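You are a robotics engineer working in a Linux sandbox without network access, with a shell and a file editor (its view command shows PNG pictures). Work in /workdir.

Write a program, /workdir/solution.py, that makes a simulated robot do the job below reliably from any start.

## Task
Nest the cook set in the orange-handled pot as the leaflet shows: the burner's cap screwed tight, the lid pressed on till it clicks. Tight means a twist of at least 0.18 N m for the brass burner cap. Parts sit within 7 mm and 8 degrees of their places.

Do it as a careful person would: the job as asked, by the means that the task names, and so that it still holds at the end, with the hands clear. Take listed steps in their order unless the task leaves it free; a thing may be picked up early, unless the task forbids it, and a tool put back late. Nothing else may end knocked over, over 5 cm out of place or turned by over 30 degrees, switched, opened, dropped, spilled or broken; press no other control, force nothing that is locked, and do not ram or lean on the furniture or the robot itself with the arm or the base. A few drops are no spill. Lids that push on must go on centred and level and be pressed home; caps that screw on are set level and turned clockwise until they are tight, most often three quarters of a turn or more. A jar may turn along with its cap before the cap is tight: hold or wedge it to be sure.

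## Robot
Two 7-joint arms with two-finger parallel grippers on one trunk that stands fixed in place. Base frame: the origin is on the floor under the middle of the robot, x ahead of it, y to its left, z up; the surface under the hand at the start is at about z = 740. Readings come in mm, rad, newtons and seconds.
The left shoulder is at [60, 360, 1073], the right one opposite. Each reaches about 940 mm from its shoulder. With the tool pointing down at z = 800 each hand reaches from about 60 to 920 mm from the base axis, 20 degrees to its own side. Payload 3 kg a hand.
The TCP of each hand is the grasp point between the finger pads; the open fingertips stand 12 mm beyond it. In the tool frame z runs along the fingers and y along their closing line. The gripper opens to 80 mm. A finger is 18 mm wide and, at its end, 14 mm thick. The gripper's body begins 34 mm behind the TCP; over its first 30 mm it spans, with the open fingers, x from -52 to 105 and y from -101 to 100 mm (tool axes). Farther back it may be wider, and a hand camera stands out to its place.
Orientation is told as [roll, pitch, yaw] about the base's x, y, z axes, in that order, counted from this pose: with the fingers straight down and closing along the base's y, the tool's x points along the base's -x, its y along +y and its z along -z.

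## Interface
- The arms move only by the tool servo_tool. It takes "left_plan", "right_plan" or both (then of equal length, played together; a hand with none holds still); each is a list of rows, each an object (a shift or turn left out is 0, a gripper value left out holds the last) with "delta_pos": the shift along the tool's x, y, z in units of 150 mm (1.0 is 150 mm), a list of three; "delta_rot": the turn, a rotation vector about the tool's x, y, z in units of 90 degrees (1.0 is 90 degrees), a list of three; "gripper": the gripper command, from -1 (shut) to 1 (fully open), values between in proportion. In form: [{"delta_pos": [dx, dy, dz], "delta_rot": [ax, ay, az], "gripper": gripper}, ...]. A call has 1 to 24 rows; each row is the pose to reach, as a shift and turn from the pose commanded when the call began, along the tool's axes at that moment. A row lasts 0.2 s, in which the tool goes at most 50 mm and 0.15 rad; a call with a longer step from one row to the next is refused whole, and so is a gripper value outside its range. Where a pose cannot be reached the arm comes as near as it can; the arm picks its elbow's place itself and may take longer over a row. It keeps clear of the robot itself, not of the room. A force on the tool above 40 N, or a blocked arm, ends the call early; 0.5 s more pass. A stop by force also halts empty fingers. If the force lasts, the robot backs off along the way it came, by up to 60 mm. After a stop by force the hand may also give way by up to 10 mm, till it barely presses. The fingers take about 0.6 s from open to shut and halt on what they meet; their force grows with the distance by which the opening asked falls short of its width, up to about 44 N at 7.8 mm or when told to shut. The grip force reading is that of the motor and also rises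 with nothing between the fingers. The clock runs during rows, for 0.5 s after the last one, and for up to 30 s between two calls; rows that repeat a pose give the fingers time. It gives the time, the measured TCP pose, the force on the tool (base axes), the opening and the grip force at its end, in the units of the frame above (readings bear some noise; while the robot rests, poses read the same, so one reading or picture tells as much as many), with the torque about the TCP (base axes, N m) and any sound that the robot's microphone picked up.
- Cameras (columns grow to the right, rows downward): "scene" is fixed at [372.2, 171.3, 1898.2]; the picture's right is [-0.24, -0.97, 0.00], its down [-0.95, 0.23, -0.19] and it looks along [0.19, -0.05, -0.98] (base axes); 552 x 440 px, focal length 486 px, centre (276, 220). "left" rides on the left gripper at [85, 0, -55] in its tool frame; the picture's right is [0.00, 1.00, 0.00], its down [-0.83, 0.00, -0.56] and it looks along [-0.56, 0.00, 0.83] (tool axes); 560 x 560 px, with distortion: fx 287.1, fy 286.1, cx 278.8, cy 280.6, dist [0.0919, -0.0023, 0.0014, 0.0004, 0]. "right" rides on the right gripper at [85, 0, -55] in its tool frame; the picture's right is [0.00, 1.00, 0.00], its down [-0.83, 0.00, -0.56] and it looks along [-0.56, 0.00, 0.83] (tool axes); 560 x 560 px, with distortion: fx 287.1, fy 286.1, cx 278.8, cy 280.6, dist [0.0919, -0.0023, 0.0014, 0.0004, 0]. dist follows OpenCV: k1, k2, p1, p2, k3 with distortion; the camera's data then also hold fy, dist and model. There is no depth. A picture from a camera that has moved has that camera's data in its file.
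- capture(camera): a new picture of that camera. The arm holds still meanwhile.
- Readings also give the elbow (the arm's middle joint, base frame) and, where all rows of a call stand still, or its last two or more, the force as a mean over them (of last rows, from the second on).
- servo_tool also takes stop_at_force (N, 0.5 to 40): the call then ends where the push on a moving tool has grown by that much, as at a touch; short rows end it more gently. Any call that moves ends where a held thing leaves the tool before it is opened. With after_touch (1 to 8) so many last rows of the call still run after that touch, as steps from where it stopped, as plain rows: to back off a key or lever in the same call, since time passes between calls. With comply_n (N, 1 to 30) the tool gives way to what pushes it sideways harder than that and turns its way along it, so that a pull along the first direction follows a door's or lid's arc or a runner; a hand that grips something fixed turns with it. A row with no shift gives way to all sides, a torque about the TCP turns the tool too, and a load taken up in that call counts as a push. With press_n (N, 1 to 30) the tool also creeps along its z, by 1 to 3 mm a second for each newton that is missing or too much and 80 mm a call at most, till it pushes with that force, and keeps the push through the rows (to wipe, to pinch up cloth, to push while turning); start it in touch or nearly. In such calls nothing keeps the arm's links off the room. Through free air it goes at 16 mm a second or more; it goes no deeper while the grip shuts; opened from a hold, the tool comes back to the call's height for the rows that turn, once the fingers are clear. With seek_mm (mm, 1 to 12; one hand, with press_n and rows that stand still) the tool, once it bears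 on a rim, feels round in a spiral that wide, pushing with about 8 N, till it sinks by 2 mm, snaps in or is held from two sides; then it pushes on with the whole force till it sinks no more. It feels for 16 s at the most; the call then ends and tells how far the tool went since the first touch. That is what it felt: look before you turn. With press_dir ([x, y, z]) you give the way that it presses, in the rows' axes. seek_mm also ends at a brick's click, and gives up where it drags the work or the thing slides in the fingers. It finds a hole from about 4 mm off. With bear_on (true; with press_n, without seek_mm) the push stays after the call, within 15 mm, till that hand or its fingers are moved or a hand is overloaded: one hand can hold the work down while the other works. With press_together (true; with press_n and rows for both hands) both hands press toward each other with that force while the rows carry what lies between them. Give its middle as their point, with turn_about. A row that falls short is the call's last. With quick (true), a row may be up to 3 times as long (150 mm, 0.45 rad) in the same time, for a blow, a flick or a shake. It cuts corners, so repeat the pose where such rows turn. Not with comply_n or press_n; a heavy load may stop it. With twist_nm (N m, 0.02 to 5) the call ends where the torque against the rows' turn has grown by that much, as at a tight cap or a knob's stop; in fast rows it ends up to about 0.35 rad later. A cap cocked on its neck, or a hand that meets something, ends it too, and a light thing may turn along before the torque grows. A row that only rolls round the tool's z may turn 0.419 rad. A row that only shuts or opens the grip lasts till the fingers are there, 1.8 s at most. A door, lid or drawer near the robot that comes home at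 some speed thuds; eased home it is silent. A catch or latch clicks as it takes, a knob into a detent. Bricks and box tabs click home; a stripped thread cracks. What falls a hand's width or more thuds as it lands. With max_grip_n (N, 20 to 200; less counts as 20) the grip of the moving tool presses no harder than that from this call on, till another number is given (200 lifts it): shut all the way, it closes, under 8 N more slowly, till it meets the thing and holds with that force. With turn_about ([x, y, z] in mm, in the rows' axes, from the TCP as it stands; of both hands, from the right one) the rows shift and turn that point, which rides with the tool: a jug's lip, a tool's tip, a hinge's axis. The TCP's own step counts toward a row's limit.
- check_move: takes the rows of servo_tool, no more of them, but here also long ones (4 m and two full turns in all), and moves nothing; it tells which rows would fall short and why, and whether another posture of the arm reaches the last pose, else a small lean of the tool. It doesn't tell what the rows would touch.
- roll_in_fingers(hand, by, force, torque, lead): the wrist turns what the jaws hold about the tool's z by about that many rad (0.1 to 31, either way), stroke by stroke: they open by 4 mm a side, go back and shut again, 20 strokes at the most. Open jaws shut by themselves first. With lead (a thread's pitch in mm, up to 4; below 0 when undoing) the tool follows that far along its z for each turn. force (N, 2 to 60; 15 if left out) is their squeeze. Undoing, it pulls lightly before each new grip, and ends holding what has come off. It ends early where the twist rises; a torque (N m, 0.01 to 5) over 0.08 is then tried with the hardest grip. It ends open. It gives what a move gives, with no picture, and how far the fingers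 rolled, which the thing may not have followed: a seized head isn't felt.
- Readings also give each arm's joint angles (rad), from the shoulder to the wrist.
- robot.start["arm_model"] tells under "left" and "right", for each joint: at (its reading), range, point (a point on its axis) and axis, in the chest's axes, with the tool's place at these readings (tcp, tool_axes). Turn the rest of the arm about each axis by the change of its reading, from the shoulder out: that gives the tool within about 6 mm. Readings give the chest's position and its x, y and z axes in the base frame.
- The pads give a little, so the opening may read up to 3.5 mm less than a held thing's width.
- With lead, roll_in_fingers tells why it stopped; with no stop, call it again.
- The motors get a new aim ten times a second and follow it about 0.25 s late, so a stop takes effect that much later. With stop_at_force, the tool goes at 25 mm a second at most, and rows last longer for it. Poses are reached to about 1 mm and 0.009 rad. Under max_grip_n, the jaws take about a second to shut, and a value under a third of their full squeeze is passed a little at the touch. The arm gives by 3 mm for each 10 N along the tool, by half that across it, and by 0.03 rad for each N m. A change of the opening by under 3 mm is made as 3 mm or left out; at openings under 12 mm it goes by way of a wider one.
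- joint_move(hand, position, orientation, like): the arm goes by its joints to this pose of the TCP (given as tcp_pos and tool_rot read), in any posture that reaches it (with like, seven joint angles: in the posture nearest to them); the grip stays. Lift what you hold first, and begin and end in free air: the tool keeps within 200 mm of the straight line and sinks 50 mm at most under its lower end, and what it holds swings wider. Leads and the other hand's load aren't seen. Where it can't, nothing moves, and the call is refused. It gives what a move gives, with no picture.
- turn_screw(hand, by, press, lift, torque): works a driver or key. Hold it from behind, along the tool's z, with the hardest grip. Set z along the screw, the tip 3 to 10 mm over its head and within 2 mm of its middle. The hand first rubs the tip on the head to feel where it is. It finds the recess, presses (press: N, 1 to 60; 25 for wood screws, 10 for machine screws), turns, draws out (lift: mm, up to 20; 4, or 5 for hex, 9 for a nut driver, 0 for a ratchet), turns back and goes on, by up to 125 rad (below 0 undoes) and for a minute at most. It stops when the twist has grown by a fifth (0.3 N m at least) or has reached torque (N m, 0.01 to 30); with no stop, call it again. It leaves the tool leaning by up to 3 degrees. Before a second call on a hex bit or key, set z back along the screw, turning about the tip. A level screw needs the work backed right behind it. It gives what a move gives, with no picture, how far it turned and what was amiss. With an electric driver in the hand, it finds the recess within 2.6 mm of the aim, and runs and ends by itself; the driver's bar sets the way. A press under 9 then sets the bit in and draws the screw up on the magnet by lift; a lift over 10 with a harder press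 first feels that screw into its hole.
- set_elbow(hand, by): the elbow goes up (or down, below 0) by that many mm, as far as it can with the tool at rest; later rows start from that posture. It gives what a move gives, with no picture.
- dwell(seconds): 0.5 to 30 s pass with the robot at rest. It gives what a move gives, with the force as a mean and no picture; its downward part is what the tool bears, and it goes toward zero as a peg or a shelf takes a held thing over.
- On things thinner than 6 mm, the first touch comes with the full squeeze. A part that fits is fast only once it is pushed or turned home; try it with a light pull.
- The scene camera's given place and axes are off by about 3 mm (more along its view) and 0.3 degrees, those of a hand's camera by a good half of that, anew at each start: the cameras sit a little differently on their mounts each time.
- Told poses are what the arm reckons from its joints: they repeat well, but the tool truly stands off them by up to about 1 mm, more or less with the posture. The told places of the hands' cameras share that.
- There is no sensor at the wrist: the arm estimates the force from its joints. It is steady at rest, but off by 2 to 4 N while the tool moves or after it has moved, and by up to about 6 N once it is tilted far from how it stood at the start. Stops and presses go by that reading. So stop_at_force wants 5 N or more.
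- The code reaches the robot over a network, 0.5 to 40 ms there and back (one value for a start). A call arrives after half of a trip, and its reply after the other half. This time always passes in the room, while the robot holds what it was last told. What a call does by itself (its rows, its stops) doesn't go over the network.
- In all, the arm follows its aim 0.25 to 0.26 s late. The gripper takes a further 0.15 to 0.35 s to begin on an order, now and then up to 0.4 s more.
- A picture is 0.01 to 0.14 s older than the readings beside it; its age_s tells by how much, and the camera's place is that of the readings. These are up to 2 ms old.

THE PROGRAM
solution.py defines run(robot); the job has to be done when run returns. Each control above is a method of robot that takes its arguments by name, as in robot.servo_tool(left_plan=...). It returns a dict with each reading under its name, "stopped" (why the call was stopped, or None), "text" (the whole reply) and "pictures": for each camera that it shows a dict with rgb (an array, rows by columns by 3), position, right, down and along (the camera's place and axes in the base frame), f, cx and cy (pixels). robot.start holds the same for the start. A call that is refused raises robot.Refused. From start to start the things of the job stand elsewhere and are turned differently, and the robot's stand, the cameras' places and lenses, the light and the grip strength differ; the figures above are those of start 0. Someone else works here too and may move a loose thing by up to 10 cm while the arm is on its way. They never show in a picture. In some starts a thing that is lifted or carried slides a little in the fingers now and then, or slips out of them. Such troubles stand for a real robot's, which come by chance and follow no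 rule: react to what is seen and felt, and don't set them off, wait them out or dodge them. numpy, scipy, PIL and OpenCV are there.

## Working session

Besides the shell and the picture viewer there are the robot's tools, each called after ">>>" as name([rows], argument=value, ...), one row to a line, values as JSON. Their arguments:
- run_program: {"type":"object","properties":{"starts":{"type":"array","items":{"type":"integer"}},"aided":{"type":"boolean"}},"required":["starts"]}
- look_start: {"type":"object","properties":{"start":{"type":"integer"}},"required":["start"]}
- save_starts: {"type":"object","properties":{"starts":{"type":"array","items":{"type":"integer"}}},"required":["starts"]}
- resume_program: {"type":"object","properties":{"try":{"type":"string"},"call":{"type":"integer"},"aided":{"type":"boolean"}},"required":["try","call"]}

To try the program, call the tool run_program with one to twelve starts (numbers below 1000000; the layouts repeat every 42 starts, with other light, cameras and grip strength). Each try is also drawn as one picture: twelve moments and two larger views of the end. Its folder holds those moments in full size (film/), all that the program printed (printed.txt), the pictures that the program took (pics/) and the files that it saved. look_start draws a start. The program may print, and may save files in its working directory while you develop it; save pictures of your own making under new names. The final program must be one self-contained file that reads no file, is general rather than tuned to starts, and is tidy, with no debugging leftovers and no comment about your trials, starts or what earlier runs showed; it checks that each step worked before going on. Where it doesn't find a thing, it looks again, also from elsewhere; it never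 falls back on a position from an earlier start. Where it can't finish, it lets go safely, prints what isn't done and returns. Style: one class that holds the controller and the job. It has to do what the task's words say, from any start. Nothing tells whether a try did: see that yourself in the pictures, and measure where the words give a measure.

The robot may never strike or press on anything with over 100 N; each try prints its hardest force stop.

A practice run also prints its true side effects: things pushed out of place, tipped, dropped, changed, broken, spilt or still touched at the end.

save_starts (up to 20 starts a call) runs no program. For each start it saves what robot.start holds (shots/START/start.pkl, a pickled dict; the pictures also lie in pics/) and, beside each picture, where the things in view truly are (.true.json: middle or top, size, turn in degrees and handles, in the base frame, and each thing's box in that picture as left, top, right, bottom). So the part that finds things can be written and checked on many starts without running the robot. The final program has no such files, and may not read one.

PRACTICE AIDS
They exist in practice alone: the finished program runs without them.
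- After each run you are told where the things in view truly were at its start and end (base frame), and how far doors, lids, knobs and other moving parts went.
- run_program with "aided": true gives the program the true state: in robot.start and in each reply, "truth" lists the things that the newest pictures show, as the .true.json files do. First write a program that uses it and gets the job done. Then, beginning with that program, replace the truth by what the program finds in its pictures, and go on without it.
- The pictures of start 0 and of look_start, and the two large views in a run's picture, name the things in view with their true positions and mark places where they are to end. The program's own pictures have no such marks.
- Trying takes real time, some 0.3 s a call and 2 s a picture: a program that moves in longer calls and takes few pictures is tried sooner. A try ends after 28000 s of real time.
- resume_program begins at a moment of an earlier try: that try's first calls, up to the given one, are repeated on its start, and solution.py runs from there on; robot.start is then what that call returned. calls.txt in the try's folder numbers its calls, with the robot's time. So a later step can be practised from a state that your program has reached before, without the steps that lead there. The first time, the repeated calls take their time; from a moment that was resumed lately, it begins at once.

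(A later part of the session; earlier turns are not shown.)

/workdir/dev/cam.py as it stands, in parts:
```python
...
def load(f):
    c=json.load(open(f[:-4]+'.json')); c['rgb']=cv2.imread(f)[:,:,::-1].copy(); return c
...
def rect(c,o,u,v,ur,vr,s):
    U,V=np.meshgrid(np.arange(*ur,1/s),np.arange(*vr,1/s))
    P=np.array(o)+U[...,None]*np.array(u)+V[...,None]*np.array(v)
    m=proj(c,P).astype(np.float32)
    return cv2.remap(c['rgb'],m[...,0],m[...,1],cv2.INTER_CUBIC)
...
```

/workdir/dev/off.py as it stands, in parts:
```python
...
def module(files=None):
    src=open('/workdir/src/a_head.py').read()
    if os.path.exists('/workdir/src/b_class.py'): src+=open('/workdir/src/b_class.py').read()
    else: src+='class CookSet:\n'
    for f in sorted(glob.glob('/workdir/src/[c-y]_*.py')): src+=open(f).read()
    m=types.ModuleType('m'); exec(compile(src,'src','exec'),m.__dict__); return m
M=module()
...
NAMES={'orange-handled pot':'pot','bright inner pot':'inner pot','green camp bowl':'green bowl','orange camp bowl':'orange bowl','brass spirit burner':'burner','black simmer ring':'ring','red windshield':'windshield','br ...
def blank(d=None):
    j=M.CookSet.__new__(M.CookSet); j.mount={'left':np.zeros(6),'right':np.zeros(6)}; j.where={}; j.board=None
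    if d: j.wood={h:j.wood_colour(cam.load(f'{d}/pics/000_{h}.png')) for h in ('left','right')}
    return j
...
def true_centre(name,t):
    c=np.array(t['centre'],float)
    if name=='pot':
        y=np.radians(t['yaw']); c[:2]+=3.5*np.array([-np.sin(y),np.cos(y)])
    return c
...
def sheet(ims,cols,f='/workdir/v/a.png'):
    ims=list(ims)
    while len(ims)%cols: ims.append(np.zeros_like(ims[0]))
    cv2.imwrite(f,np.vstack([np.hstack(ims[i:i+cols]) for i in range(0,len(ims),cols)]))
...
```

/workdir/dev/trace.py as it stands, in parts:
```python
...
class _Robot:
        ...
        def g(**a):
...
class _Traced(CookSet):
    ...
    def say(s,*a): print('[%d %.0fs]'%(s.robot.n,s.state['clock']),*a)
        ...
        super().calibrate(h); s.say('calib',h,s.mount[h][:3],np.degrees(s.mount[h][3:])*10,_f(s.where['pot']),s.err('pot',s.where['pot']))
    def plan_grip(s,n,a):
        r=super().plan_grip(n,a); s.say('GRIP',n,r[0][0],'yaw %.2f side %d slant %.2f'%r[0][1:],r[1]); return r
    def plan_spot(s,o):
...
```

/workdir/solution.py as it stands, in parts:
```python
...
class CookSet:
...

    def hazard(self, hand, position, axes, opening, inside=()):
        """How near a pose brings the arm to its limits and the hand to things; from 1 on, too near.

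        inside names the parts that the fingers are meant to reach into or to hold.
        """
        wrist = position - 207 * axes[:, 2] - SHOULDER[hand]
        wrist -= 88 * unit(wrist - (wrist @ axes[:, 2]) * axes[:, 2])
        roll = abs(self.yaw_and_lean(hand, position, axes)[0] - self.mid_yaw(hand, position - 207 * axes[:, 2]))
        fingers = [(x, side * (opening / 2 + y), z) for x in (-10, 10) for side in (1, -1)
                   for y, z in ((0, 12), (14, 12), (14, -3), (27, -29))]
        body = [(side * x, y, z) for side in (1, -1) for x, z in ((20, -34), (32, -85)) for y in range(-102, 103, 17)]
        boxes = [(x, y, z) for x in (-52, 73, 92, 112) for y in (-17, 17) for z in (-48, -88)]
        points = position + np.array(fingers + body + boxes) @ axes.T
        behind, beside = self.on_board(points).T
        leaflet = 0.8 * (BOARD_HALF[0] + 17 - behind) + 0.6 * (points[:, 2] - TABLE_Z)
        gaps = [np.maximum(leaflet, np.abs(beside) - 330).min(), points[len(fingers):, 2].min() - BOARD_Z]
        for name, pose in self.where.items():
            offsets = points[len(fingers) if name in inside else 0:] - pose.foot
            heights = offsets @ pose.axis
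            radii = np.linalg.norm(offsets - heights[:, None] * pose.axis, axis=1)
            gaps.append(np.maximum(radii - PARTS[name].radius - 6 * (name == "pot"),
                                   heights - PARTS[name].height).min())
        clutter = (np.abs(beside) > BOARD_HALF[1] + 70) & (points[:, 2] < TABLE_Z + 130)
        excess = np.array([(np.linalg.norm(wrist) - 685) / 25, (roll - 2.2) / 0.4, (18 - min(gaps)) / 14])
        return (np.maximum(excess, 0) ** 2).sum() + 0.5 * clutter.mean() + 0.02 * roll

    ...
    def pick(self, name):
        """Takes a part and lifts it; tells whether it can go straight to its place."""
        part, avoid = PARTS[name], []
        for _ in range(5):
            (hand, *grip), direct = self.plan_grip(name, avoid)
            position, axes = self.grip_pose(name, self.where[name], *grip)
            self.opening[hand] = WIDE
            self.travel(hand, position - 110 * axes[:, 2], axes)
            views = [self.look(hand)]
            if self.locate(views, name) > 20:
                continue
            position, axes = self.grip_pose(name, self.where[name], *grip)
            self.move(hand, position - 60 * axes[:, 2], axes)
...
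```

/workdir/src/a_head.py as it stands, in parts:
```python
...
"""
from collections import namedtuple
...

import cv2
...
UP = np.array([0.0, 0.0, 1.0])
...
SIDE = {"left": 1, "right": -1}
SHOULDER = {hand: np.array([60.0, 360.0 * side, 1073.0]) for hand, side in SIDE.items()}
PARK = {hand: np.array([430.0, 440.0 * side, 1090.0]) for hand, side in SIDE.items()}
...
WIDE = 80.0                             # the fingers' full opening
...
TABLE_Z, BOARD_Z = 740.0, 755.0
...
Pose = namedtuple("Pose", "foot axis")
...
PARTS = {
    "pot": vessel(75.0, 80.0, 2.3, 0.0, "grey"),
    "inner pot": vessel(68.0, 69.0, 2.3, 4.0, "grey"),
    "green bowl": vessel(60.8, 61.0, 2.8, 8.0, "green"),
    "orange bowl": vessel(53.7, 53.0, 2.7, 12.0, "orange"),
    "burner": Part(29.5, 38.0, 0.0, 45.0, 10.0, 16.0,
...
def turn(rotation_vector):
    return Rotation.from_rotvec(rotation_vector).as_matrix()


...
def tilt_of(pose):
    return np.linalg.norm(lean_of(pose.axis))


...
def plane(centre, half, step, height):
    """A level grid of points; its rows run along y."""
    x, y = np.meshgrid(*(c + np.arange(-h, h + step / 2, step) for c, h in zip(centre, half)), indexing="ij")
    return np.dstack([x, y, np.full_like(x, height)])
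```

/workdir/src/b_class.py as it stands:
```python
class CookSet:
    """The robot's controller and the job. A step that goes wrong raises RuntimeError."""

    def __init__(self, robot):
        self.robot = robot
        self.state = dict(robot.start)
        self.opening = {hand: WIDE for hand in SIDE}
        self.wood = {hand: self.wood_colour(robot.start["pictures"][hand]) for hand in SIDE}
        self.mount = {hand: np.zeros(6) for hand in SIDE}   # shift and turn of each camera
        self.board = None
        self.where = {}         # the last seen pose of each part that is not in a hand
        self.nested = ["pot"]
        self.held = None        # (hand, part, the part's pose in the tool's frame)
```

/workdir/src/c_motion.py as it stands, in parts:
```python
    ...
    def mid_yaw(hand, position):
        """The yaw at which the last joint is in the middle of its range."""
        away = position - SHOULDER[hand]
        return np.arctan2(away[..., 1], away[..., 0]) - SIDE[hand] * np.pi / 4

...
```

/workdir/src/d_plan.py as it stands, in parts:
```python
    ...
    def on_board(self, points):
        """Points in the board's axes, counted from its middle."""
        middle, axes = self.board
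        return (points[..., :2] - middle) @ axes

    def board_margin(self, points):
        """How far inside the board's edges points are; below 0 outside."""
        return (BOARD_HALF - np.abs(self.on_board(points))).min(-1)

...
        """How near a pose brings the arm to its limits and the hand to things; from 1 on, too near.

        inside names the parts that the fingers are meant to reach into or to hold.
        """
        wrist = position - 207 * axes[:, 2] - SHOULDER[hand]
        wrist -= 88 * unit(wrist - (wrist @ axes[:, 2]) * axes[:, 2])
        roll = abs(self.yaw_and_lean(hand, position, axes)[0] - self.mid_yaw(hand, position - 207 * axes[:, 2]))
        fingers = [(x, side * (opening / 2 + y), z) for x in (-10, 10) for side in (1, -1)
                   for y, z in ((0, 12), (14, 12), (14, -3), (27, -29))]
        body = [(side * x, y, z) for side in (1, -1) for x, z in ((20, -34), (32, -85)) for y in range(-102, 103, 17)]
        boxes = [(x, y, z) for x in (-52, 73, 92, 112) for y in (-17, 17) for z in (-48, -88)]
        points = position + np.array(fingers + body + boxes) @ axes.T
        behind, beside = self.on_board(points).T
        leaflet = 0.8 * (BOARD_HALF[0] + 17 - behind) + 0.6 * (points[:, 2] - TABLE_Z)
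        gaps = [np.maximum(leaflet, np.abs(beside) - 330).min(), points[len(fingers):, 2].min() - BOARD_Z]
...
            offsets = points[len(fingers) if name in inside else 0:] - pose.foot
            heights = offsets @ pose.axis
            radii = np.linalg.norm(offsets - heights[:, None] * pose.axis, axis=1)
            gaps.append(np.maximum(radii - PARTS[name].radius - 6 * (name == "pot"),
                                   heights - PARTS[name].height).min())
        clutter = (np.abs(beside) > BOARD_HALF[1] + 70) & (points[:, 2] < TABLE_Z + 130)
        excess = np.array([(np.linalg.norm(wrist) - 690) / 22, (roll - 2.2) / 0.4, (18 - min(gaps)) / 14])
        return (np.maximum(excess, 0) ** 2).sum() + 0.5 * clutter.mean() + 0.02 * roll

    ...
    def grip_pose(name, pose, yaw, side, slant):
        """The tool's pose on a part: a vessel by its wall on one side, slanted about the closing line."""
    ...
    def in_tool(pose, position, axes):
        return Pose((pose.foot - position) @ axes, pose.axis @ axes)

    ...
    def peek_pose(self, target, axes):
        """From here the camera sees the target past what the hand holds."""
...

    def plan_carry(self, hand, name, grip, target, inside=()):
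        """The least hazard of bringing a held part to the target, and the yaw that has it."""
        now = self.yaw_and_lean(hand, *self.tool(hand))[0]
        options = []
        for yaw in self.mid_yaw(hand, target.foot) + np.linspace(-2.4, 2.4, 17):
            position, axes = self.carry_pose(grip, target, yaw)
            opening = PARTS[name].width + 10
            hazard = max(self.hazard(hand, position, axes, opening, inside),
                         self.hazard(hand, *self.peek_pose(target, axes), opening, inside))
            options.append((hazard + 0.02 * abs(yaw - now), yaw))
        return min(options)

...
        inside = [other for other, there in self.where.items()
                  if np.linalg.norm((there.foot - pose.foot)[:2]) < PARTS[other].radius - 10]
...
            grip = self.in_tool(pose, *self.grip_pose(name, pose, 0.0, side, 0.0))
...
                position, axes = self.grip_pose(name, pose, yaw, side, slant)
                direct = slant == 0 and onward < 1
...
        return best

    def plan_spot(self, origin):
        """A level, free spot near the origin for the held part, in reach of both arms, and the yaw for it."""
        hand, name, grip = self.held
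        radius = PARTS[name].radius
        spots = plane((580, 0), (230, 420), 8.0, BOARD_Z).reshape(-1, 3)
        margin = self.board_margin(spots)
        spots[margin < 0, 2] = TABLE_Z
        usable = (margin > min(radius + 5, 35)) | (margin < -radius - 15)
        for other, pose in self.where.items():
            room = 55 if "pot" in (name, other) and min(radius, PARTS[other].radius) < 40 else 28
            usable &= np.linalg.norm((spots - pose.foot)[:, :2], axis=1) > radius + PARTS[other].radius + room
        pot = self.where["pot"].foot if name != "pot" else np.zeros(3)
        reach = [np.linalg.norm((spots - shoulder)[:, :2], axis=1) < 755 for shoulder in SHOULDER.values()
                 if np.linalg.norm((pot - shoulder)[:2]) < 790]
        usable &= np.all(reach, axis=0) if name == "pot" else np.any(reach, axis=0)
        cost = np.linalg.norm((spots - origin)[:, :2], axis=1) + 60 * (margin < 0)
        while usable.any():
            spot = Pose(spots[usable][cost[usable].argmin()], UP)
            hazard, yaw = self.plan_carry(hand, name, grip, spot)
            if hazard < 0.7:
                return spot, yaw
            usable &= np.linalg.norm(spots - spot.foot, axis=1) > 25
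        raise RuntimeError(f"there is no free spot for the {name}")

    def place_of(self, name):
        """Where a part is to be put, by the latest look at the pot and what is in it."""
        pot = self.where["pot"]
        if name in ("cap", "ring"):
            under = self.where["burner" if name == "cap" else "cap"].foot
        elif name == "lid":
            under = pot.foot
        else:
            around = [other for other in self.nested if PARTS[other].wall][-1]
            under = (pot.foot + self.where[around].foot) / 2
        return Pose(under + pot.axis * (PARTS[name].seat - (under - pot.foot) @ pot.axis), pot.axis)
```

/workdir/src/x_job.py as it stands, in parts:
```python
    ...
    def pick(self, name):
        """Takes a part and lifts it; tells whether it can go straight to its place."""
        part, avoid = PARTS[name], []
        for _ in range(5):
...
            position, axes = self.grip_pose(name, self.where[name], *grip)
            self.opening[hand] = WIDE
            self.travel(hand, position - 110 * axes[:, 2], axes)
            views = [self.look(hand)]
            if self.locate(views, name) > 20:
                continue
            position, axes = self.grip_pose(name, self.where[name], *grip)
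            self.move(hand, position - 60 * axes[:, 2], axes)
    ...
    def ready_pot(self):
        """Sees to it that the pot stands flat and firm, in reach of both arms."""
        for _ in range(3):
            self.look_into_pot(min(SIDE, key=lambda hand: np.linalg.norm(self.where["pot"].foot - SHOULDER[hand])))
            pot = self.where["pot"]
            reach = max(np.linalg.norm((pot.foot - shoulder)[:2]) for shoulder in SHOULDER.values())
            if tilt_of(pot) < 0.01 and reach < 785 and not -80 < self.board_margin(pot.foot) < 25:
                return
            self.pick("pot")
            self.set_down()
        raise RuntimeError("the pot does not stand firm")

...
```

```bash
    def bear_down(s,h,f):
        a=s.tool(h)[0]; super().bear_down(h,f); s.say('  bear',f,a,'->',s.tool(h)[0]-a,'F',np.array(s.state[h+'_force']))
    def twist(s,h,a,t):
        r=super().twist(h,a,t); s.say('  twist %.2f/%.2f'%(r[0],a),r[1],s.tool(h)[0],'F',np.array(s.state[h+'_force']),'Tz %.2f gap %.1f'%(s.state[h+'_ft_torque'][2],s.state[h+'_finger_gap'])); return r
def _summary(j):
    P=j.robot.truth.get('pot')
    print('END calls',j.robot.n,'pics',j.robot.pics,'clock %.0f cpu %.0f'%(j.state['clock'],_time.process_time()))
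def run(robot):
    j=_Traced(_Robot(robot))
    try: _work(j)
    except Exception: print(_tb.format_exc()[-1500:])
    _json.dump(j.log,open('log.json','w')); _summary(j)
def _work(j): j.work()
E
cat > dev/build.sh <<'E'
#!/bin/bash
# build.sh [final | trace [extra.py]]
cd /workdir; cat src/*.py > solution.py
if [ "$1" != final ]; then cat dev/trace.py $2 >> solution.py; fi
python3 -c "import ast;ast.parse(open('/workdir/solution.py').read())" && wc -l solution.py
E
chmod +x dev/build.sh; dev/build.sh trace
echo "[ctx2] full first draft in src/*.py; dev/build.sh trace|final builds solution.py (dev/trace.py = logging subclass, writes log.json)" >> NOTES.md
cat > dev/t8.py <<'E'
from off import *
for d in DIRS:
    j=blank(d); log,T=dataset(d,j); T0={}
    vs=[e['view'] for e in log if e['tag']=='survey']
    for e in log[:6]: T0.update(e['truth'])
    t=time.time(); b=j.board=j.find_board(vs)
    print(d[-7:],'board',b and (b[0]-T0['board']['centre'][:2],np.degrees(np.arctan2(b[1][1,0],b[1][0,0]))-T0['board']['yaw']-90),time.time()-t)
    j.nested=['pot']; j.held=None; j.state={h+k:v for h in M.SIDE for k,v in (('_tcp_pos',M.PARK[h]),('_tool_rot',[0,0,0]))}
    for n in M.PARTS:
        p,s=j.search(vs,n,(680,0),(340,640)); j.where[n]=j.settle(vs,n,p)
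    for n in M.PARTS:
        t=time.time(); p=j.where[n]; g,dr=j.plan_grip(n,[]); P,A=j.grip_pose(n,p,*g[1:])
        out=''
        if not dr or n=='pot':
            j.held=(g[0],n,j.in_tool(j.where.pop(n),P,A)); out=j.plan_spot(p.foot)[0].foot; j.held=None; j.where[n]=p
        print('   %-12s'%n,p.foot,'t%.0f'%tilt(p),g[0],'yaw %.2f side %d slant %.2f'%g[1:],dr,'haz %.2f'%j.hazard(g[0],P,A,M.PARTS[n].width+22,[n]),out,'%.1fs'%(time.time()-t))
        if n!='pot': j.where[n]=j.place_of(n); j.nested.append(n)
E
cd dev; python3 t8.py
```

```text
1026 solution.py
_start0 board (array([ 1., -1.]), np.float64(-1.0)) 0.8803920745849609
   pot          [583.26  70.99 755.  ] t0 left yaw -1.79 side -1 slant 0.00 True haz 0.01 [598.  68. 755.] 0.1s
   inner pot    [571.18 253.93 755.  ] t0 left yaw -1.49 side -1 slant 0.00 True haz 0.01  0.2s
   green bowl   [ 601.9  -140.51  755.  ] t0 right yaw 1.67 side 1 slant 0.00 True haz 0.01  0.2s
   orange bowl  [856.47 386.6  751.96] t15 left yaw -0.85 side -1 slant -0.45 False haz 0.00 [806. 388. 755.] 0.5s
   burner       [829.85 -12.93 755.  ] t0 right yaw 0.51 side 1 slant -0.45 False haz 0.01 [750. -60. 755.] 0.4s
   cap          [ 817.61 -131.87  755.  ] t0 right yaw 0.58 side 1 slant 0.00 True haz 0.98  0.3s
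   ring         [798.96 185.55 755.  ] t0 left yaw -0.92 side 1 slant 0.00 True haz 0.00  0.1s
   windshield   [567.37 419.78 755.  ] t0 left yaw -0.97 side -1 slant 0.00 True haz 0.01  0.2s
   lid          [ 775.88 -349.01  755.  ] t0 right yaw 0.70 side 1 slant 0.00 True haz 0.01  0.3s
start10 board (array([ 0., -3.]), np.float64(-0.5)) 0.9818527698516846
   pot          [585.32   1.95 747.47] t10 left yaw -1.88 side -1 slant 0.00 True haz 0.01 [510.   4. 740.] 0.1s
   inner pot    [657.49 202.73 755.  ] t0 left yaw -1.54 side -1 slant 0.00 True haz 0.01  0.1s
   green bowl   [ 711.68 -188.66  755.  ] t0 right yaw 1.54 side 1 slant 0.00 True haz 0.01  0.2s
   orange bowl  [913.33 344.5  755.  ] t0 left yaw -1.50 side -1 slant 0.00 True haz 1.50  0.3s
   burner       [748.61  -6.17 755.  ] t0 right yaw 0.76 side 1 slant 0.00 True haz 0.05  0.1s
   cap          [843.92   2.99 755.  ] t0 left yaw -3.31 side 1 slant 0.60 False haz 0.15 [742.  44. 755.] 0.3s
   ring         [842.82 151.09 755.  ] t0 left yaw -0.75 side 1 slant -0.30 False haz 0.01 [790. 172. 755.] 0.2s
   windshield   [622.73 427.62 743.7 ] t9 left yaw -0.77 side -1 slant 0.00 True haz 0.00  0.1s
   lid          [ 701.34 -384.33  755.  ] t0 right yaw 0.65 side 1 slant 0.00 True haz 0.00  0.2s
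start17 board (array([-1., -2.]), np.float64(0.0)) 0.7571048736572266
   pot          [591.34 122.42 755.  ] t0 left yaw -1.71 side -1 slant 0.00 True haz 0.01 [486. 124. 740.] 0.1s
   inner pot    [674.84 293.02 755.  ] t0 left yaw -1.39 side -1 slant 0.00 True haz 0.01  0.1s
   green bowl   [647.78 -95.24 755.  ] t0 right yaw 1.71 side 1 slant 0.00 True haz 0.01  0.1s
   orange bowl  [868.7  422.63 755.  ] t0 left yaw -1.01 side -1 slant 0.00 True haz 0.01  0.2s
   burner       [825.15 -18.89 755.  ] t0 right yaw 0.90 side 1 slant -0.45 False haz 0.01 [750. -60. 755.] 0.3s
   cap          [752.15  81.49 755.  ] t0 left yaw -2.67 side 1 slant 0.00 True haz 0.03  0.1s
   ring         [851.33 231.89 755.  ] t0 left yaw -0.25 side 1 slant -0.15 False haz 0.08 [806. 244. 755.] 0.1s
   windshield   [649.08 508.33 755.  ] t0 left yaw -0.84 side -1 slant 0.00 True haz 0.01  0.1s
   lid          [ 736.17 -345.92  750.8 ] t11 right yaw -1.49 side 1 slant 0.00 True haz 0.08  0.2s
start24 board (array([-3.,  0.]), np.float64(0.0)) 0.8479492664337158
   pot          [555.8   -3.42 745.9 ] t6 right yaw 1.91 side 1 slant 0.00 True haz 0.01 [606.  -4. 755.] 0.1s
   inner pot    [676.38 253.79 755.  ] t0 left yaw -1.46 side -1 slant 0.00 True haz 0.01  0.1s
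   green bowl   [ 644.86 -203.95  755.  ] t0 right yaw 1.55 side 1 slant 0.00 True haz 0.01  0.2s
   orange bowl  [767.25 433.52 755.  ] t0 left yaw -0.98 side -1 slant 0.00 True haz 0.01  0.1s
   burner       [820.31 -39.79 755.  ] t0 right yaw 0.48 side 1 slant -0.30 False haz 0.02 [742. -44. 755.] 0.3s
   cap          [ 799.13 -127.21  755.  ] t0 right yaw 0.99 side 1 slant 0.00 True haz 0.12  0.2s
   ring         [831.04  78.68 755.  ] t0 left yaw -0.44 side 1 slant -0.30 False haz 0.01 [774. 116. 755.] 0.2s
   windshield   [624.21 469.5  755.  ] t0 left yaw -0.89 side -1 slant 0.00 True haz 0.01  0.1s
   lid          [ 757.33 -409.49  750.52] t12 right yaw -1.59 side 1 slant 0.00 True haz 0.06  0.2s
_start3 board (array([ 1., -5.]), np.float64(0.0)) 0.9107561111450195
   pot          [739.17  22.44 755.  ] t0 left yaw -1.75 side -1 slant 0.00 True haz 0.01 [710.  20. 755.] 0.1s
   inner pot    [639.61 202.61 755.  ] t0 left yaw -1.55 side -1 slant 0.00 True haz 0.01  0.2s
   green bowl   [ 700.83 -154.11  755.  ] t0 right yaw 1.60 side 1 slant 0.00 True haz 0.01  0.3s
   orange bowl  [831.79 436.74 755.  ] t0 left yaw -0.99 side -1 slant 0.00 True haz 0.01  0.2s
   burner       [841.63 219.4  755.  ] t0 left yaw -0.86 side 1 slant 0.00 True haz 0.98  0.1s
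   cap          [873.47 -95.77 755.  ] t0 right yaw 2.80 side 1 slant 0.60 False haz 1.45 [ 782. -140.  755.] 0.5s
   ring         [884.72 100.43 755.  ] t0 left yaw -0.19 side 1 slant -0.45 False haz 2.52 [790. 180. 755.] 0.5s
   windshield   [622.31 455.06 755.  ] t0 left yaw -0.92 side -1 slant 0.00 True haz 0.01  0.2s
   lid          [ 821.18 -381.03  755.  ] t0 right yaw 0.66 side 1 slant 0.00 True haz 0.00  0.3s
start30 board (array([0., 1.]), np.float64(0.0)) 0.9306161403656006
   pot          [579.79 -37.15 755.  ] t0 right yaw 1.84 side 1 slant 0.00 True haz 0.01 [606. -36. 755.] 0.1s
   inner pot    [560.29 177.21 749.7 ] t11 left yaw -1.64 side -1 slant 0.00 True haz 0.01  0.1s
   green bowl   [ 668.48 -229.7   755.  ] t0 right yaw 1.50 side 1 slant 0.00 True haz 0.01  0.2s
   orange bowl  [809.48 219.12 755.  ] t0 left yaw -1.27 side -1 slant 0.00 True haz 0.01  0.1s
   burner       [838.69 -97.99 755.  ] t0 right yaw 0.61 side 1 slant -0.30 False haz 0.01 [ 774. -116.  755.] 0.3s
   cap          [ 832.31 -214.55  755.  ] t0 right yaw 0.67 side 1 slant 0.00 True haz 0.60  0.2s
   ring         [825.77  33.21 755.  ] t0 left yaw -3.09 side 1 slant 0.45 False haz 0.04 [758.  76. 755.] 0.3s
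   windshield   [755.86 364.41 755.  ] t0 left yaw -1.08 side -1 slant 0.00 True haz 0.01  0.1s
   lid          [ 779.58 -437.86  755.  ] t0 right yaw 0.58 side 1 slant 0.00 True haz 0.03  0.2s
start41 board (array([-2., -4.]), np.float64(0.0)) 0.8642702102661133
   pot          [ 467.55 -122.08  750.75] t8 right yaw 1.81 side 1 slant 0.00 True haz 0.01 [ 534. -124.  755.] 0.1s
   inner pot    [538.34 113.27 755.  ] t0 left yaw -1.76 side -1 slant 0.00 True haz 0.01  0.1s
   green bowl   [ 594.92 -311.23  755.  ] t0 right yaw 1.18 side 1 slant 0.00 True haz 0.00  0.3s
   orange bowl  [695.37 320.18 755.  ] t0 left yaw -0.95 side -1 slant 0.00 True haz 0.01  0.1s
   burner       [ 764.97 -209.79  755.  ] t0 right yaw 0.90 side 1 slant 0.00 True haz 0.00  0.2s
   cap          [ 768.61 -310.41  755.  ] t0 right yaw 0.56 side 1 slant 0.00 True haz 0.01  0.2s
   ring         [697.75 -35.67 755.  ] t0 right yaw 1.36 side 1 slant 0.00 True haz 0.00  0.1s
   windshield   [535.56 281.23 755.  ] t0 left yaw -1.25 side -1 slant 0.00 True haz 0.01  0.1s
   lid          [ 604.39 -520.93  755.  ] t0 right yaw 0.40 side 1 slant 0.00 True haz 0.00  0.2s
_start8 board (array([-4.,  3.]), np.float64(0.0)) 1.0647683143615723
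   pot          [516.97  -6.62 754.16] t7 right yaw 1.94 side 1 slant 0.00 True haz 0.01 [422.  -4. 740.] 0.1s
   inner pot    [609.84 173.45 755.  ] t0 left yaw -1.61 side -1 slant 0.00 True haz 0.01  0.2s
   green bowl   [ 511.93 -207.92  747.77] t11 right yaw 1.41 side 1 slant 0.00 True haz 0.00  0.2s
   orange bowl  [811.88 340.34 755.  ] t0 left yaw -1.11 side -1 slant 0.00 True haz 0.01  0.2s
   burner       [742.15 -34.22 755.  ] t0 right yaw 1.33 side 1 slant 0.00 True haz 0.00  0.1s
   cap          [654.29 -87.94 755.  ] t0 right yaw 1.91 side 1 slant 0.00 True haz 0.01  0.1s
   ring         [778.82 168.67 755.  ] t0 left yaw -0.55 side 1 slant 0.00 True haz 0.01  0.1s
   windshield   [536.42 399.38 752.91] t14 left yaw -0.80 side -1 slant 0.00 True haz 0.00  0.2s
   lid          [ 656.88 -400.37  755.  ] t0 right yaw 0.82 side 1 slant 0.00 True haz 0.00  0.3s
```

```bash
cd /workdir; python3 - <<'E'
s=open('src/d_plan.py').read()
i=s.index('    def plan_grip'); k=s.index('    def plan_spot')
s=s[:i]+'''    def plan_grip(self, name, avoid=(), ignore=()):
        """The best (hand, yaw, side, slant) to take a part with, whether it can go straight to its place, the cost."""
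        part, pose, best = PARTS[name], self.where[name], (None, False, np.inf)
        inside = [other for other, there in self.where.items()
                  if np.linalg.norm((there.foot - pose.foot)[:2]) < PARTS[other].radius - 10]
        for hand, side in product(SIDE, (1, -1) if part.wall else (1,)):
            grip = self.in_tool(pose, *self.grip_pose(name, pose, 0.0, side, 0.0))
            onward = 0.0 if name == "pot" else self.plan_carry(hand, name, grip, self.place_of(name), PARTS)[0]
            yaws = self.mid_yaw(hand, pose.foot) + np.linspace(-2.5, 2.5, 34)
            for slant, yaw in product(sorted(np.arange(-5, 6) * 0.15, key=abs), yaws):
                position, axes = self.grip_pose(name, pose, yaw, side, slant)
                direct = slant == 0 and onward < 1
                cost = (onward if direct else 1.0 + abs(slant)) + 0.0005 * np.linalg.norm(position - SHOULDER[hand])
                cost += 2 * sum(np.linalg.norm(position + 30 * axes[:, 0] - tried) < 25 for tried in avoid)
                if cost < best[2]:
                    cost += 2 * max(self.hazard(hand, position, axes, part.width + 22, inside, ignore),
                                    self.hazard(hand, position - 110 * axes[:, 2], axes, WIDE, inside, ignore))
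                if cost < best[2]:
                    best = (hand, yaw, side, slant), direct, cost
        return best

'''+s[k:]
s=s.replace("def hazard(self, hand, position, axes, opening, inside=()):","def hazard(self, hand, position, axes, opening, inside=(), ignore=()):")
s=s.replace('''        for name, pose in self.where.items():
            offsets =''','''        for name in self.where.keys() - set(ignore):
            pose = self.where[name]
            offsets =''')
s=s.replace("(np.linalg.norm(wrist) - 685) / 25","(np.linalg.norm(wrist) - 690) / 22")
open('src/d_plan.py','w').write(s)
s=open('src/a_head.py').read().replace("from collections import namedtuple\n","from collections import namedtuple\nfrom itertools import product\n")
open('src/a_head.py','w').write(s)
s=open('src/x_job.py').read().replace("(hand, *grip), direct = self.plan_grip(name, avoid)","(hand, *grip), direct, _ = self.plan_grip(name, avoid)")
open('src/x_job.py','w').write(s)
E
cat > dev/t9.py <<'E'
from off import *
for s in range(42):
    T={}
    for f in glob.glob(f'/workdir/shots/{s}/pics/*.true.json'):
        for x in json.load(open(f))['things']: T[NAMES.get(x['name'],x['name'])]=x
    if 'board' not in T: continue
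    j=blank(); j.board=(np.array(T['board']['centre'][:2]),M.turn(M.UP*np.radians(T['board']['yaw']+90))[:2,:2])
    j.nested=['pot']; j.held=None; j.state={h+k:v for h in M.SIDE for k,v in (('_tcp_pos',M.PARK[h]),('_tool_rot',[0,0,0]))}
    for n in M.PARTS: j.where[n]=M.Pose(np.append(true_centre(n,T[n])[:2],755.),M.UP)
    out='%2d margin %4.0f '%(s,j.board_margin(j.where['pot'].foot))
    for n in list(M.PARTS)[1:]:
        p=j.where[n]; g,dr,c=j.plan_grip(n); P,A=j.grip_pose(n,p,*g[1:]); hz=j.hazard(g[0],P,A,M.PARTS[n].width+22,[n])
        if not dr or hz>0.3: out+=' | %s %s sl%.2f hz%.2f c%.1f (%.1f) gap%.0f'%(n[:6],g[0][0],g[3],hz,c,j.plan_grip(n,ignore=['pot'])[2],np.linalg.norm(p.foot-j.where['pot'].foot)-75-M.PARTS[n].radius)
        j.where[n]=j.place_of(n); j.nested.append(n)
    print(out)
E
cd dev; time python3 t9.py
```

```text
 0 margin   28  | burner r sl-0.45 hz0.01 c1.9 (1.9) gap156 | cap r sl-0.15 hz0.00 c1.6 (1.6) gap209
 2 margin   96 
 3 margin  120  | burner l sl-0.15 hz0.00 c1.6 (1.6) gap117 | cap r sl0.45 hz1.21 c4.3 (2.5) gap76 | ring l sl-0.45 hz2.12 c6.1 (4.1) gap58
 4 margin   65 
 5 margin   51 
 6 margin   -1  | burner r sl-0.30 hz0.00 c1.7 (1.7) gap168 | cap l sl-0.30 hz0.03 c1.8 (1.8) gap199
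 7 margin   74 
 8 margin   10 
11 margin   48  | burner r sl-0.45 hz0.01 c1.9 (1.9) gap142
12 margin    2  | cap r sl0.45 hz0.04 c2.0 (2.0) gap235 | ring l sl-0.30 hz0.00 c1.7 (1.7) gap109
13 margin  120  | burner r sl0.15 hz0.03 c1.6 (1.6) gap57
14 margin   49 
15 margin  119  | burner l sl0.15 hz3.07 c7.7 (5.4) gap24 | cap r sl-0.30 hz0.01 c1.8 (1.8) gap136 | ring l sl0.00 hz0.47 c1.4 (1.4) gap145
16 margin   88  | burner l sl0.00 hz0.35 c1.5 (1.4) gap67
17 margin   11  | burner r sl-0.45 hz0.01 c1.9 (1.9) gap173 | ring l sl-0.15 hz0.01 c1.6 (1.6) gap177
18 margin   92  | burner r sl0.15 hz0.03 c1.6 (1.6) gap58 | ring l sl-0.15 hz0.00 c1.6 (1.6) gap130
19 margin   42  | burner r sl-0.15 hz0.01 c1.6 (1.6) gap90
21 margin   22 
22 margin   53 
23 margin   80  | ring l sl-0.30 hz0.02 c1.8 (1.8) gap92
24 margin  -17  | burner r sl-0.30 hz0.02 c1.8 (1.8) gap167 | ring l sl-0.30 hz0.01 c1.8 (1.8) gap184
25 margin  120 
26 margin  120  | burner l sl0.15 hz1.58 c4.7 (2.8) gap23 | ring l sl0.00 hz0.46 c1.4 (1.4) gap142
27 margin   37 
28 margin   36 
29 margin  120  | burner r sl0.00 hz0.31 c1.4 (0.8) gap37
30 margin   10  | burner r sl-0.30 hz0.00 c1.7 (1.7) gap162 | cap r sl0.00 hz0.36 c1.2 (1.2) gap208 | ring l sl-0.30 hz0.08 c1.9 (1.9) gap150
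32 margin  120  | burner l sl0.15 hz0.19 c1.9 (1.6) gap48
33 margin   85 
34 margin  120  | ring l sl0.00 hz0.79 c2.0 (1.6) gap43
35 margin  120  | burner l sl0.00 hz0.76 c2.3 (1.3) gap19
36 margin   76  | ring l sl0.45 hz0.04 c2.0 (2.0) gap96
37 margin   28 
38 margin  102  | burner r sl-0.30 hz0.00 c1.7 (1.7) gap115
40 margin   23  | ring l sl0.45 hz0.04 c2.0 (2.0) gap182
41 margin  -32 
real	1m16.572s
user	1m16.489s
sys	0m0.088s
```

```bash
cd /workdir/dev; cat > t10.py <<'E'
from off import *
ims=[]
for s in (3,15,26,35):
    T={}
    for f in glob.glob(f'/workdir/shots/{s}/pics/*.true.json'):
        for x in json.load(open(f))['things']: T[NAMES.get(x['name'],x['name'])]=x
    j=blank(); j.board=(np.array(T['board']['centre'][:2]),M.turn(M.UP*np.radians(T['board']['yaw']+90))[:2,:2])
    print(s,'board',T['board']['centre'],{n:(T[n]['centre'][:2],j.on_board(np.array(T[n]['centre'])).round().tolist()) for n in ('pot','burner','cap','ring')})
    c=cam.load(f'/workdir/shots/{s}/pics/000_scene.png'); b=T['board']['centre']
    im=cam.rect(c,(b[0],b[1],760),(0,-1,0),(-1,0,0),(-330,330),(-330,170),1.2); ims.append(im[:,:,::-1])
sheet(ims,2)
E
python3 t10.py
```

```text
3 board [768.0, 26.0, 747.0] {'pot': ([735.0, 26.0], [-33.0, 0.0]), 'burner': ([840.0, 223.0], [72.0, 197.0]), 'cap': ([872.0, -92.0], [104.0, -118.0]), 'ring': ([883.0, 104.0], [115.0, 78.0])}
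15 board [720.0, 23.0, 747.0] {'pot': ([686.0, 22.0], [-34.0, -0.0]), 'burner': ([818.0, 21.0], [98.0, -4.0]), 'cap': ([848.0, -156.0], [125.0, -181.0]), 'ring': ([835.0, 226.0], [119.0, 201.0])}
26 board [718.0, 40.0, 747.0] {'pot': ([685.0, 40.0], [-33.0, 0.0]), 'burner': ([811.0, 75.0], [93.0, 35.0]), 'cap': ([795.0, -180.0], [77.0, -220.0]), 'ring': ([837.0, 239.0], [119.0, 199.0])}
35 board [668.0, -12.0, 747.0] {'pot': ([635.0, -12.0], [-33.0, 0.0]), 'burner': ([761.0, 7.0], [93.0, 19.0]), 'cap': ([761.0, -228.0], [93.0, -216.0]), 'ring': ([757.0, 153.0], [89.0, 165.0])}
```

View /workdir/v/a.png

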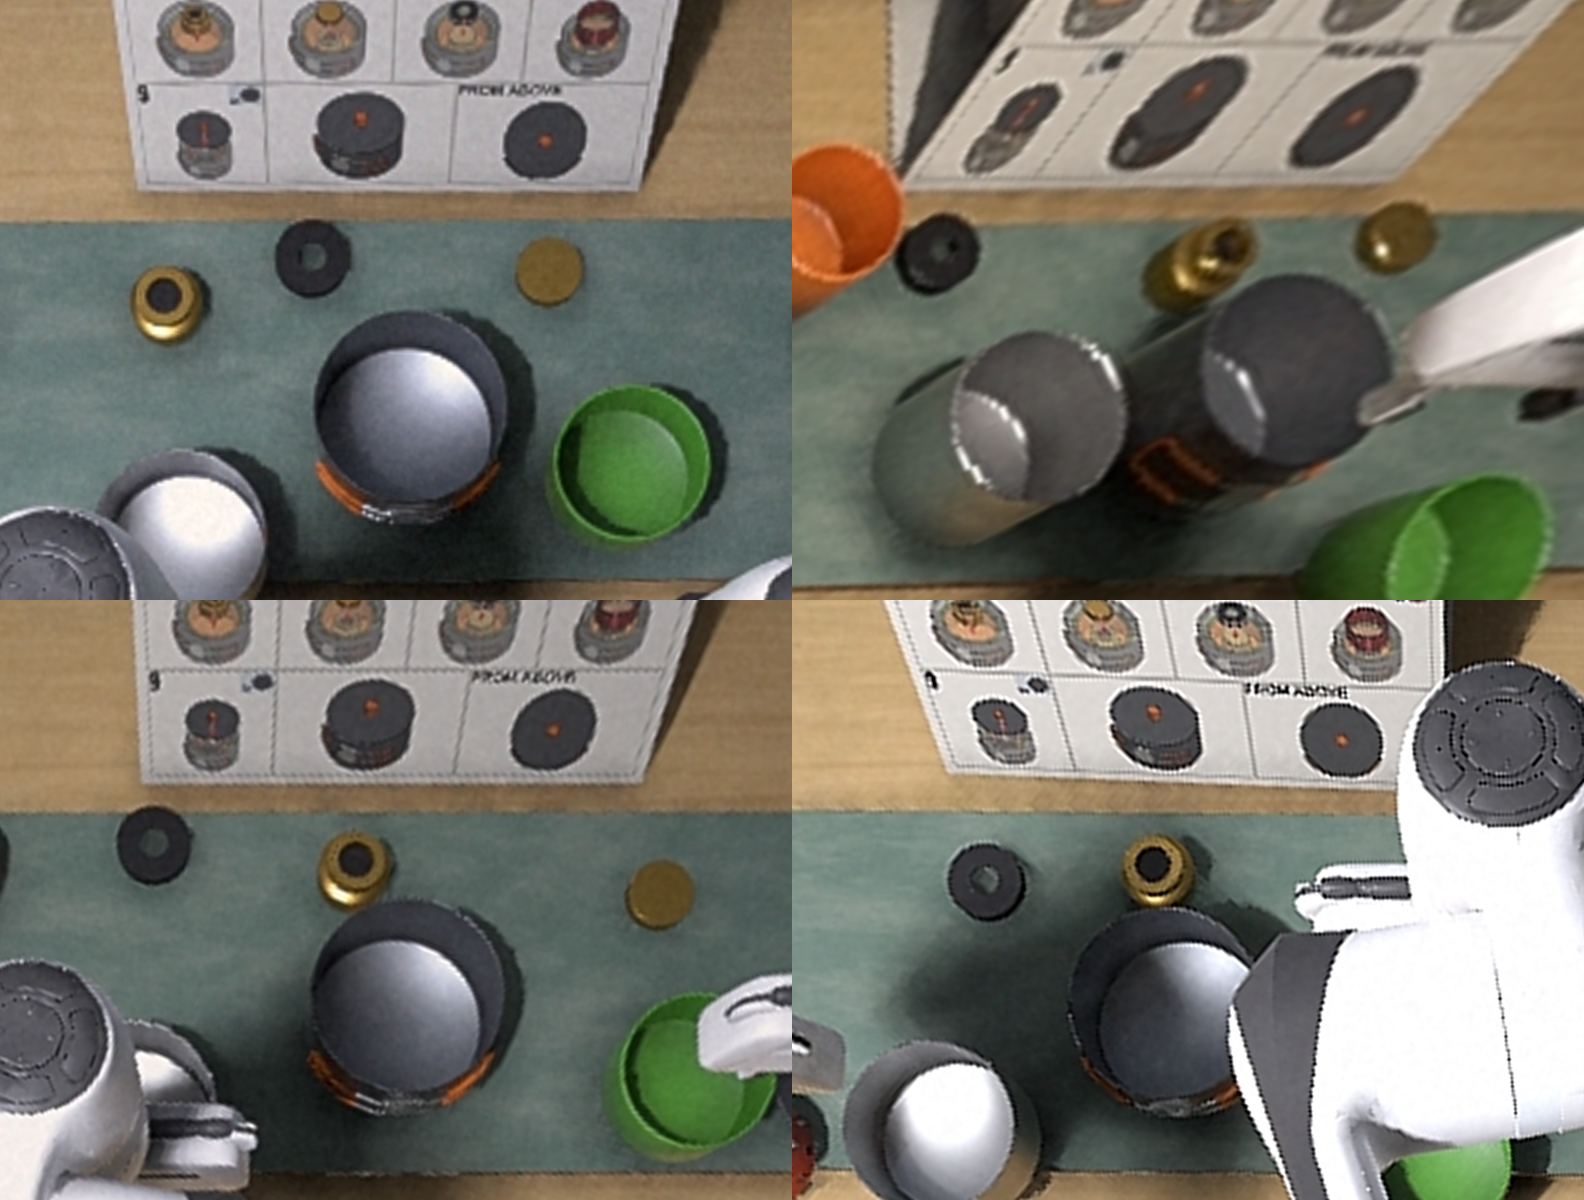

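```bash
cd /workdir; python3 - <<'E'
s=open('src/a_head.py').read()
s=s.replace("    return Rotation.from_rotvec(rotation_vector).as_matrix()","    return cv2.Rodrigues(np.array(rotation_vector, float))[0]")
open('src/a_head.py','w').write(s)
s=open('src/d_plan.py').read()
s=s.replace('''            onward = 0.0 if name == "pot" else self.plan_carry(hand, name, grip, self.place_of(name), PARTS)[0]
''','''            onward = 0.0 if name == "pot" else self.plan_carry(hand, name, grip, seat, PARTS, ignore)[0]
''')
s=s.replace('''        inside = [other for other, there in self.where.items()
''','''        seat = Pose(self.where["pot"].foot + part.seat * UP, UP)
        inside = [other for other, there in self.where.items()
''')
s=s.replace("def plan_carry(self, hand, name, grip, target, inside=()):","def plan_carry(self, hand, name, grip, target, inside=(), ignore=()):")
s=s.replace('''max(self.hazard(hand, position, axes, opening, inside),
                         self.hazard(hand, *self.peek_pose(target, axes), opening, inside))''','''max(self.hazard(hand, position, axes, opening, inside, ignore),
                         self.hazard(hand, *self.peek_pose(target, axes), opening, inside, ignore))''')
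i=s.index('    def plan_spot'); k=s.index('    def place_of')
s=s[:i]+'''    def pot_in_the_way(self, pot):
        """Whether the pot, standing so, would keep the hand from one of the small parts."""
        kept, gone = dict(self.where), ["inner pot", "green bowl", "orange bowl"]
        self.where["pot"] = pot
        blocked = any(self.plan_grip(name, ignore=gone)[2] > max(self.plan_grip(name, ignore=gone + ["pot"])[2], 1.6) + 0.6
                      for name in ("burner", "cap", "ring") if np.linalg.norm(self.where[name].foot - pot.foot) < 230)
        self.where = kept
        return blocked

    def plan_spot(self, origin):
        """A level, free spot near the origin for the held part, in easy reach, and the yaw for it."""
        hand, name, grip = self.held
        radius = PARTS[name].radius
        spots = plane((580, 0), (230, 420), 8.0, BOARD_Z).reshape(-1, 3)
        margin = self.board_margin(spots)
        spots[margin < 0, 2] = TABLE_Z
        usable = (margin > 30) | (margin < -radius - 15)
        for other, pose in self.where.items():
            room = 55 if other == "pot" and radius < 40 else 22
            usable &= np.linalg.norm((spots - pose.foot)[:, :2], axis=1) > radius + PARTS[other].radius + room
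        pot = self.where["pot"].foot if name != "pot" else np.zeros(3)
        reach = [np.linalg.norm((spots - shoulder)[:, :2], axis=1) < 760 for shoulder in SHOULDER.values()
                 if np.linalg.norm((pot - shoulder)[:2]) < 790]
        usable &= np.all(reach, axis=0) if name == "pot" else np.any(reach, axis=0)
        cost = np.linalg.norm((spots - origin)[:, :2], axis=1) + 60 * (margin < 0)
        while usable.any():
            spot = Pose(spots[usable][cost[usable].argmin()], UP)
            hazard, yaw = self.plan_carry(hand, name, grip, spot)
            if hazard < 0.6 and not (name == "pot" and self.pot_in_the_way(spot)):
                return spot, yaw
            usable &= np.linalg.norm(spots - spot.foot, axis=1) > 22
        raise RuntimeError(f"there is no free spot for the {name}")

'''+s[k:]
open('src/d_plan.py','w').write(s)
s=open('src/x_job.py').read()
s=s.replace('''            if tilt_of(pot) < 0.01 and reach < 785 and not -80 < self.board_margin(pot.foot) < 25:
''','''            firm = tilt_of(pot) < 0.01 and not -80 < self.board_margin(pot.foot) < 17
            if firm and reach < 785 and not self.pot_in_the_way(pot):
''')
open('src/x_job.py','w').write(s)
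s=open('dev/trace.py').read()
s=s.replace('''    def plan_grip(s,n,a):
        r=super().plan_grip(n,a); s.say(''','''    def plan_grip(s,n,a=(),ignore=()):
        r=super().plan_grip(n,a,ignore)
        if ignore: return r
        s.say(''').replace("%r[0][1:],r[1]); return r","%r[0][1:],r[1],'%.1f'%r[2]); return r")
open('dev/trace.py','w').write(s)
s=open('dev/t9.py').read()
s=s.replace('''    for n in list(M.PARTS)[1:]:''','''    t=time.time(); pot=j.where['pot']
    if j.board_margin(pot.foot)<17 or j.pot_in_the_way(pot):
        g,dr,c=j.plan_grip('pot'); P,A=j.grip_pose('pot',pot,*g[1:]); j.held=(g[0],'pot',j.in_tool(j.where.pop('pot'),P,A)); j.where['pot']=j.plan_spot(pot.foot)[0]; j.held=None
        out+='MOVE %s %.0fs'%(j.where['pot'].foot-pot.foot,time.time()-t)
    for n in list(M.PARTS)[1:]:''').replace("if not dr or hz>0.3","if hz>0.2").replace("j.plan_grip(n,ignore=['pot'])[2]","0")
open('dev/t9.py','w').write(s)
E
dev/build.sh trace; cd dev; time python3 t9.py | grep -E 'MOVE|hz'
```

```text
1041 solution.py
 3 margin  120 MOVE [-44.5 -14.    0. ] 6s
 6 margin   -1 MOVE [33.5   0.88  0.  ] 0s
 8 margin   10 MOVE [22.12  1.5   0.  ] 1s
12 margin    2 MOVE [28.47 -1.49  0.  ] 1s
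15 margin  119 MOVE [-27.5   21.94   0.  ] 4s | burner l sl0.30 hz0.29 c2.3 (0.0) gap53 | ring l sl0.00 hz0.47 c1.4 (0.0) gap145
16 margin   88  | burner l sl0.00 hz0.35 c1.5 (0.0) gap67
17 margin   11 MOVE [25.49  0.24  0.  ] 0s | cap l sl0.00 hz0.41 c1.2 (0.0) gap41
22 margin   53  | burner l sl0.00 hz0.28 c1.3 (0.0) gap118
24 margin  -17 MOVE [52.3   0.64  0.  ] 2s
26 margin  120 MOVE [-18.5 -20.    0. ] 3s | ring l sl0.00 hz0.46 c1.4 (0.0) gap169
29 margin  120  | burner r sl0.00 hz0.31 c1.4 (0.0) gap37
30 margin   10 MOVE [28.44 -0.33  0.  ] 1s | cap r sl0.00 hz0.36 c1.2 (0.0) gap185
34 margin  120  | ring l sl0.00 hz0.79 c2.0 (0.0) gap43
35 margin  120 MOVE [-24.5 -16.    0. ] 2s | burner l sl0.00 hz0.25 c1.3 (0.0) gap47
41 margin  -32 MOVE [63.55  3.39  0.  ] 0s
real	1m42.130s
user	1m42.228s
sys	0m0.068s
```

>>> run_program(starts=[32], aided=true)

```text
start 32: the program ran to its end; ended at 652 s after 321 calls; force stops 0; side effects: none; picture: runs/018_start32/film.png
truly, at the start (base frame, mm): orange-handled pot middle [635.0, -10.0, 795.0], turned -90.0 degrees; bright inner pot middle [573.0, 189.0, 790.0], turned -23.0 degrees; green camp bowl middle [553.0, -182.0, 786.0], turned -74.0 degrees; orange camp bowl middle [703.0, 364.0, 782.0], turned 149.0 degrees; brass spirit burner middle [786.0, 29.0, 774.0], turned 161.0 degrees; black simmer ring middle [783.0, 158.0, 761.0], turned 160.0 degrees; red windshield middle [550.0, 367.0, 779.0], turned 78.0 degrees; brass burner cap middle [734.0, -217.0, 761.0], turned 44.0 degrees; cook set lid middle [785.0, -388.0, 769.0], turned 167.0 degrees; cook set board middle [668.0, -10.0, 747.0], turned -90.0 degrees
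truly, at the end (base frame, mm): orange-handled pot middle [635.0, -9.0, 795.0], turned -91.0 degrees; bright inner pot middle [636.0, -10.0, 793.0], turned -35.0 degrees; green camp bowl middle [637.0, -8.0, 793.0], turned -75.0 degrees; orange camp bowl middle [637.0, -7.0, 793.0], turned 107.0 degrees; brass spirit burner middle [642.0, -11.0, 790.0], turned -18.0 degrees; black simmer ring middle [783.0, 158.0, 761.0], turned 160.0 degrees; red windshield middle [550.0, 367.0, 779.0], turned 78.0 degrees; brass burner cap middle [642.0, -11.0, 807.0], turned 9.0 degrees; cook set lid middle [785.0, -388.0, 769.0], turned 167.0 degrees; green hiking shorts middle [529.0, -692.0, 773.0], its own corners (two of the hem, then the upper outer ends) [[482.0, -682.0, 741.0], [487.0, -799.0, 741.0], [596.0, -814.0, 745.0], [622.0, -665.0, 743.0]], the middle of its top edge [551.0, -769.0, 741.0], 19% lying open
639.3  -9.2 817. ] F [-1.3  0.1  4.9] Tz -0.14 gap 53.3
[206 419s]   bear 24.0 [639.3  -9.2 817. ] -> [-0.6  0.1 -0.5] F [ 0.  -0.2 14.3]
[207 421s]   twist 0.80/0.80 False [638.8  -8.8 816.4] F [-2.1 -0.6 14.5] Tz -0.18 gap 53.3
   [208] stop: stopped in row 9 (right hand): the torque grew by the amount asked; the commanded pose is now the measured one | heard None 
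[208 424s]   twist 1.07/1.68 True [639.8 -10.2 816.9] F [-0.9  0.1  3.9] Tz -0.24 gap 53.3
[209 427s]   bear 24.0 [639.8 -10.2 816.9] -> [-0.7 -0.1 -0.7] F [-1.2  0.3 14.5]
   [210] stop: stopped in row 5 (right hand): the torque grew by the amount asked; the commanded pose is now the measured one | heard None 
[210 428s]   twist 0.36/0.61 True [638.9 -10.8 816.6] F [-2.8 -2.1  4.1] Tz -0.22 gap 53.3
   [218] stop: stopped in row 5 (right hand): the force on the tool changed by as much as was asked; the commanded pose now l | heard None 
Trouble: the fingers did not get round the cap
[238 478s] survey {'pot': '[638.5  -9.5 755. ] t0.0', 'ring': '[783.7 157.9 755. ] t0.0', 'windshield': '[550.7 365.4 755. ] t0.0', 'lid': '[ 784.8 -387.8  755. ] t0.0'}
   [243] stop: stopped in row 5 (right hand): the force on the tool changed by as much as was asked; the commanded pose now l | heard None 
Trouble: the fingers did not get round the cap
[263 528s] survey {'pot': '[638.4  -9.6 755. ] t0.0', 'ring': '[783.7 158.  755. ] t0.0', 'windshield': '[550.6 365.3 755. ] t0.0', 'lid': '[ 784.8 -388.   755. ] t0.0'}
   [268] stop: stopped in row 5 (right hand): the force on the tool changed by as much as was asked; the commanded pose now l | heard None 
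Trouble: the fingers did not get round the cap
[288 576s] survey {'pot': '[638.2 -10.2 755. ] t0.0', 'ring': '[783.2 157.3 755. ] t0.0', 'windshield': '[550.6 365.  755. ] t0.0', 'lid': '[ 783.9 -387.9  755. ] t0.0'}
   [293] stop: stopped in row 6 (right hand): the force on the tool changed by as much as was asked; the commanded pose now l | heard None 
Trouble: the fingers did not get round the cap
[313 625s] survey {'pot': '[638.8  -9.7 755. ] t0.0', 'ring': '[783.4 157.4 755. ] t0.0', 'windshield': '[550.2 365.6 755. ] t0.0', 'lid': '[ 783.4 -387.7  755. ] t0.0'}
   [318] stop: stopped in row 6 (right hand): the force on the tool changed by as much as was asked; the commanded pose now l | heard None 
Trouble: the fingers did not get round the cap
Not done: ring, windshield, lid (the fingers did not get round the cap)
END calls 321 pics 81 clock 652 cpu 41
```

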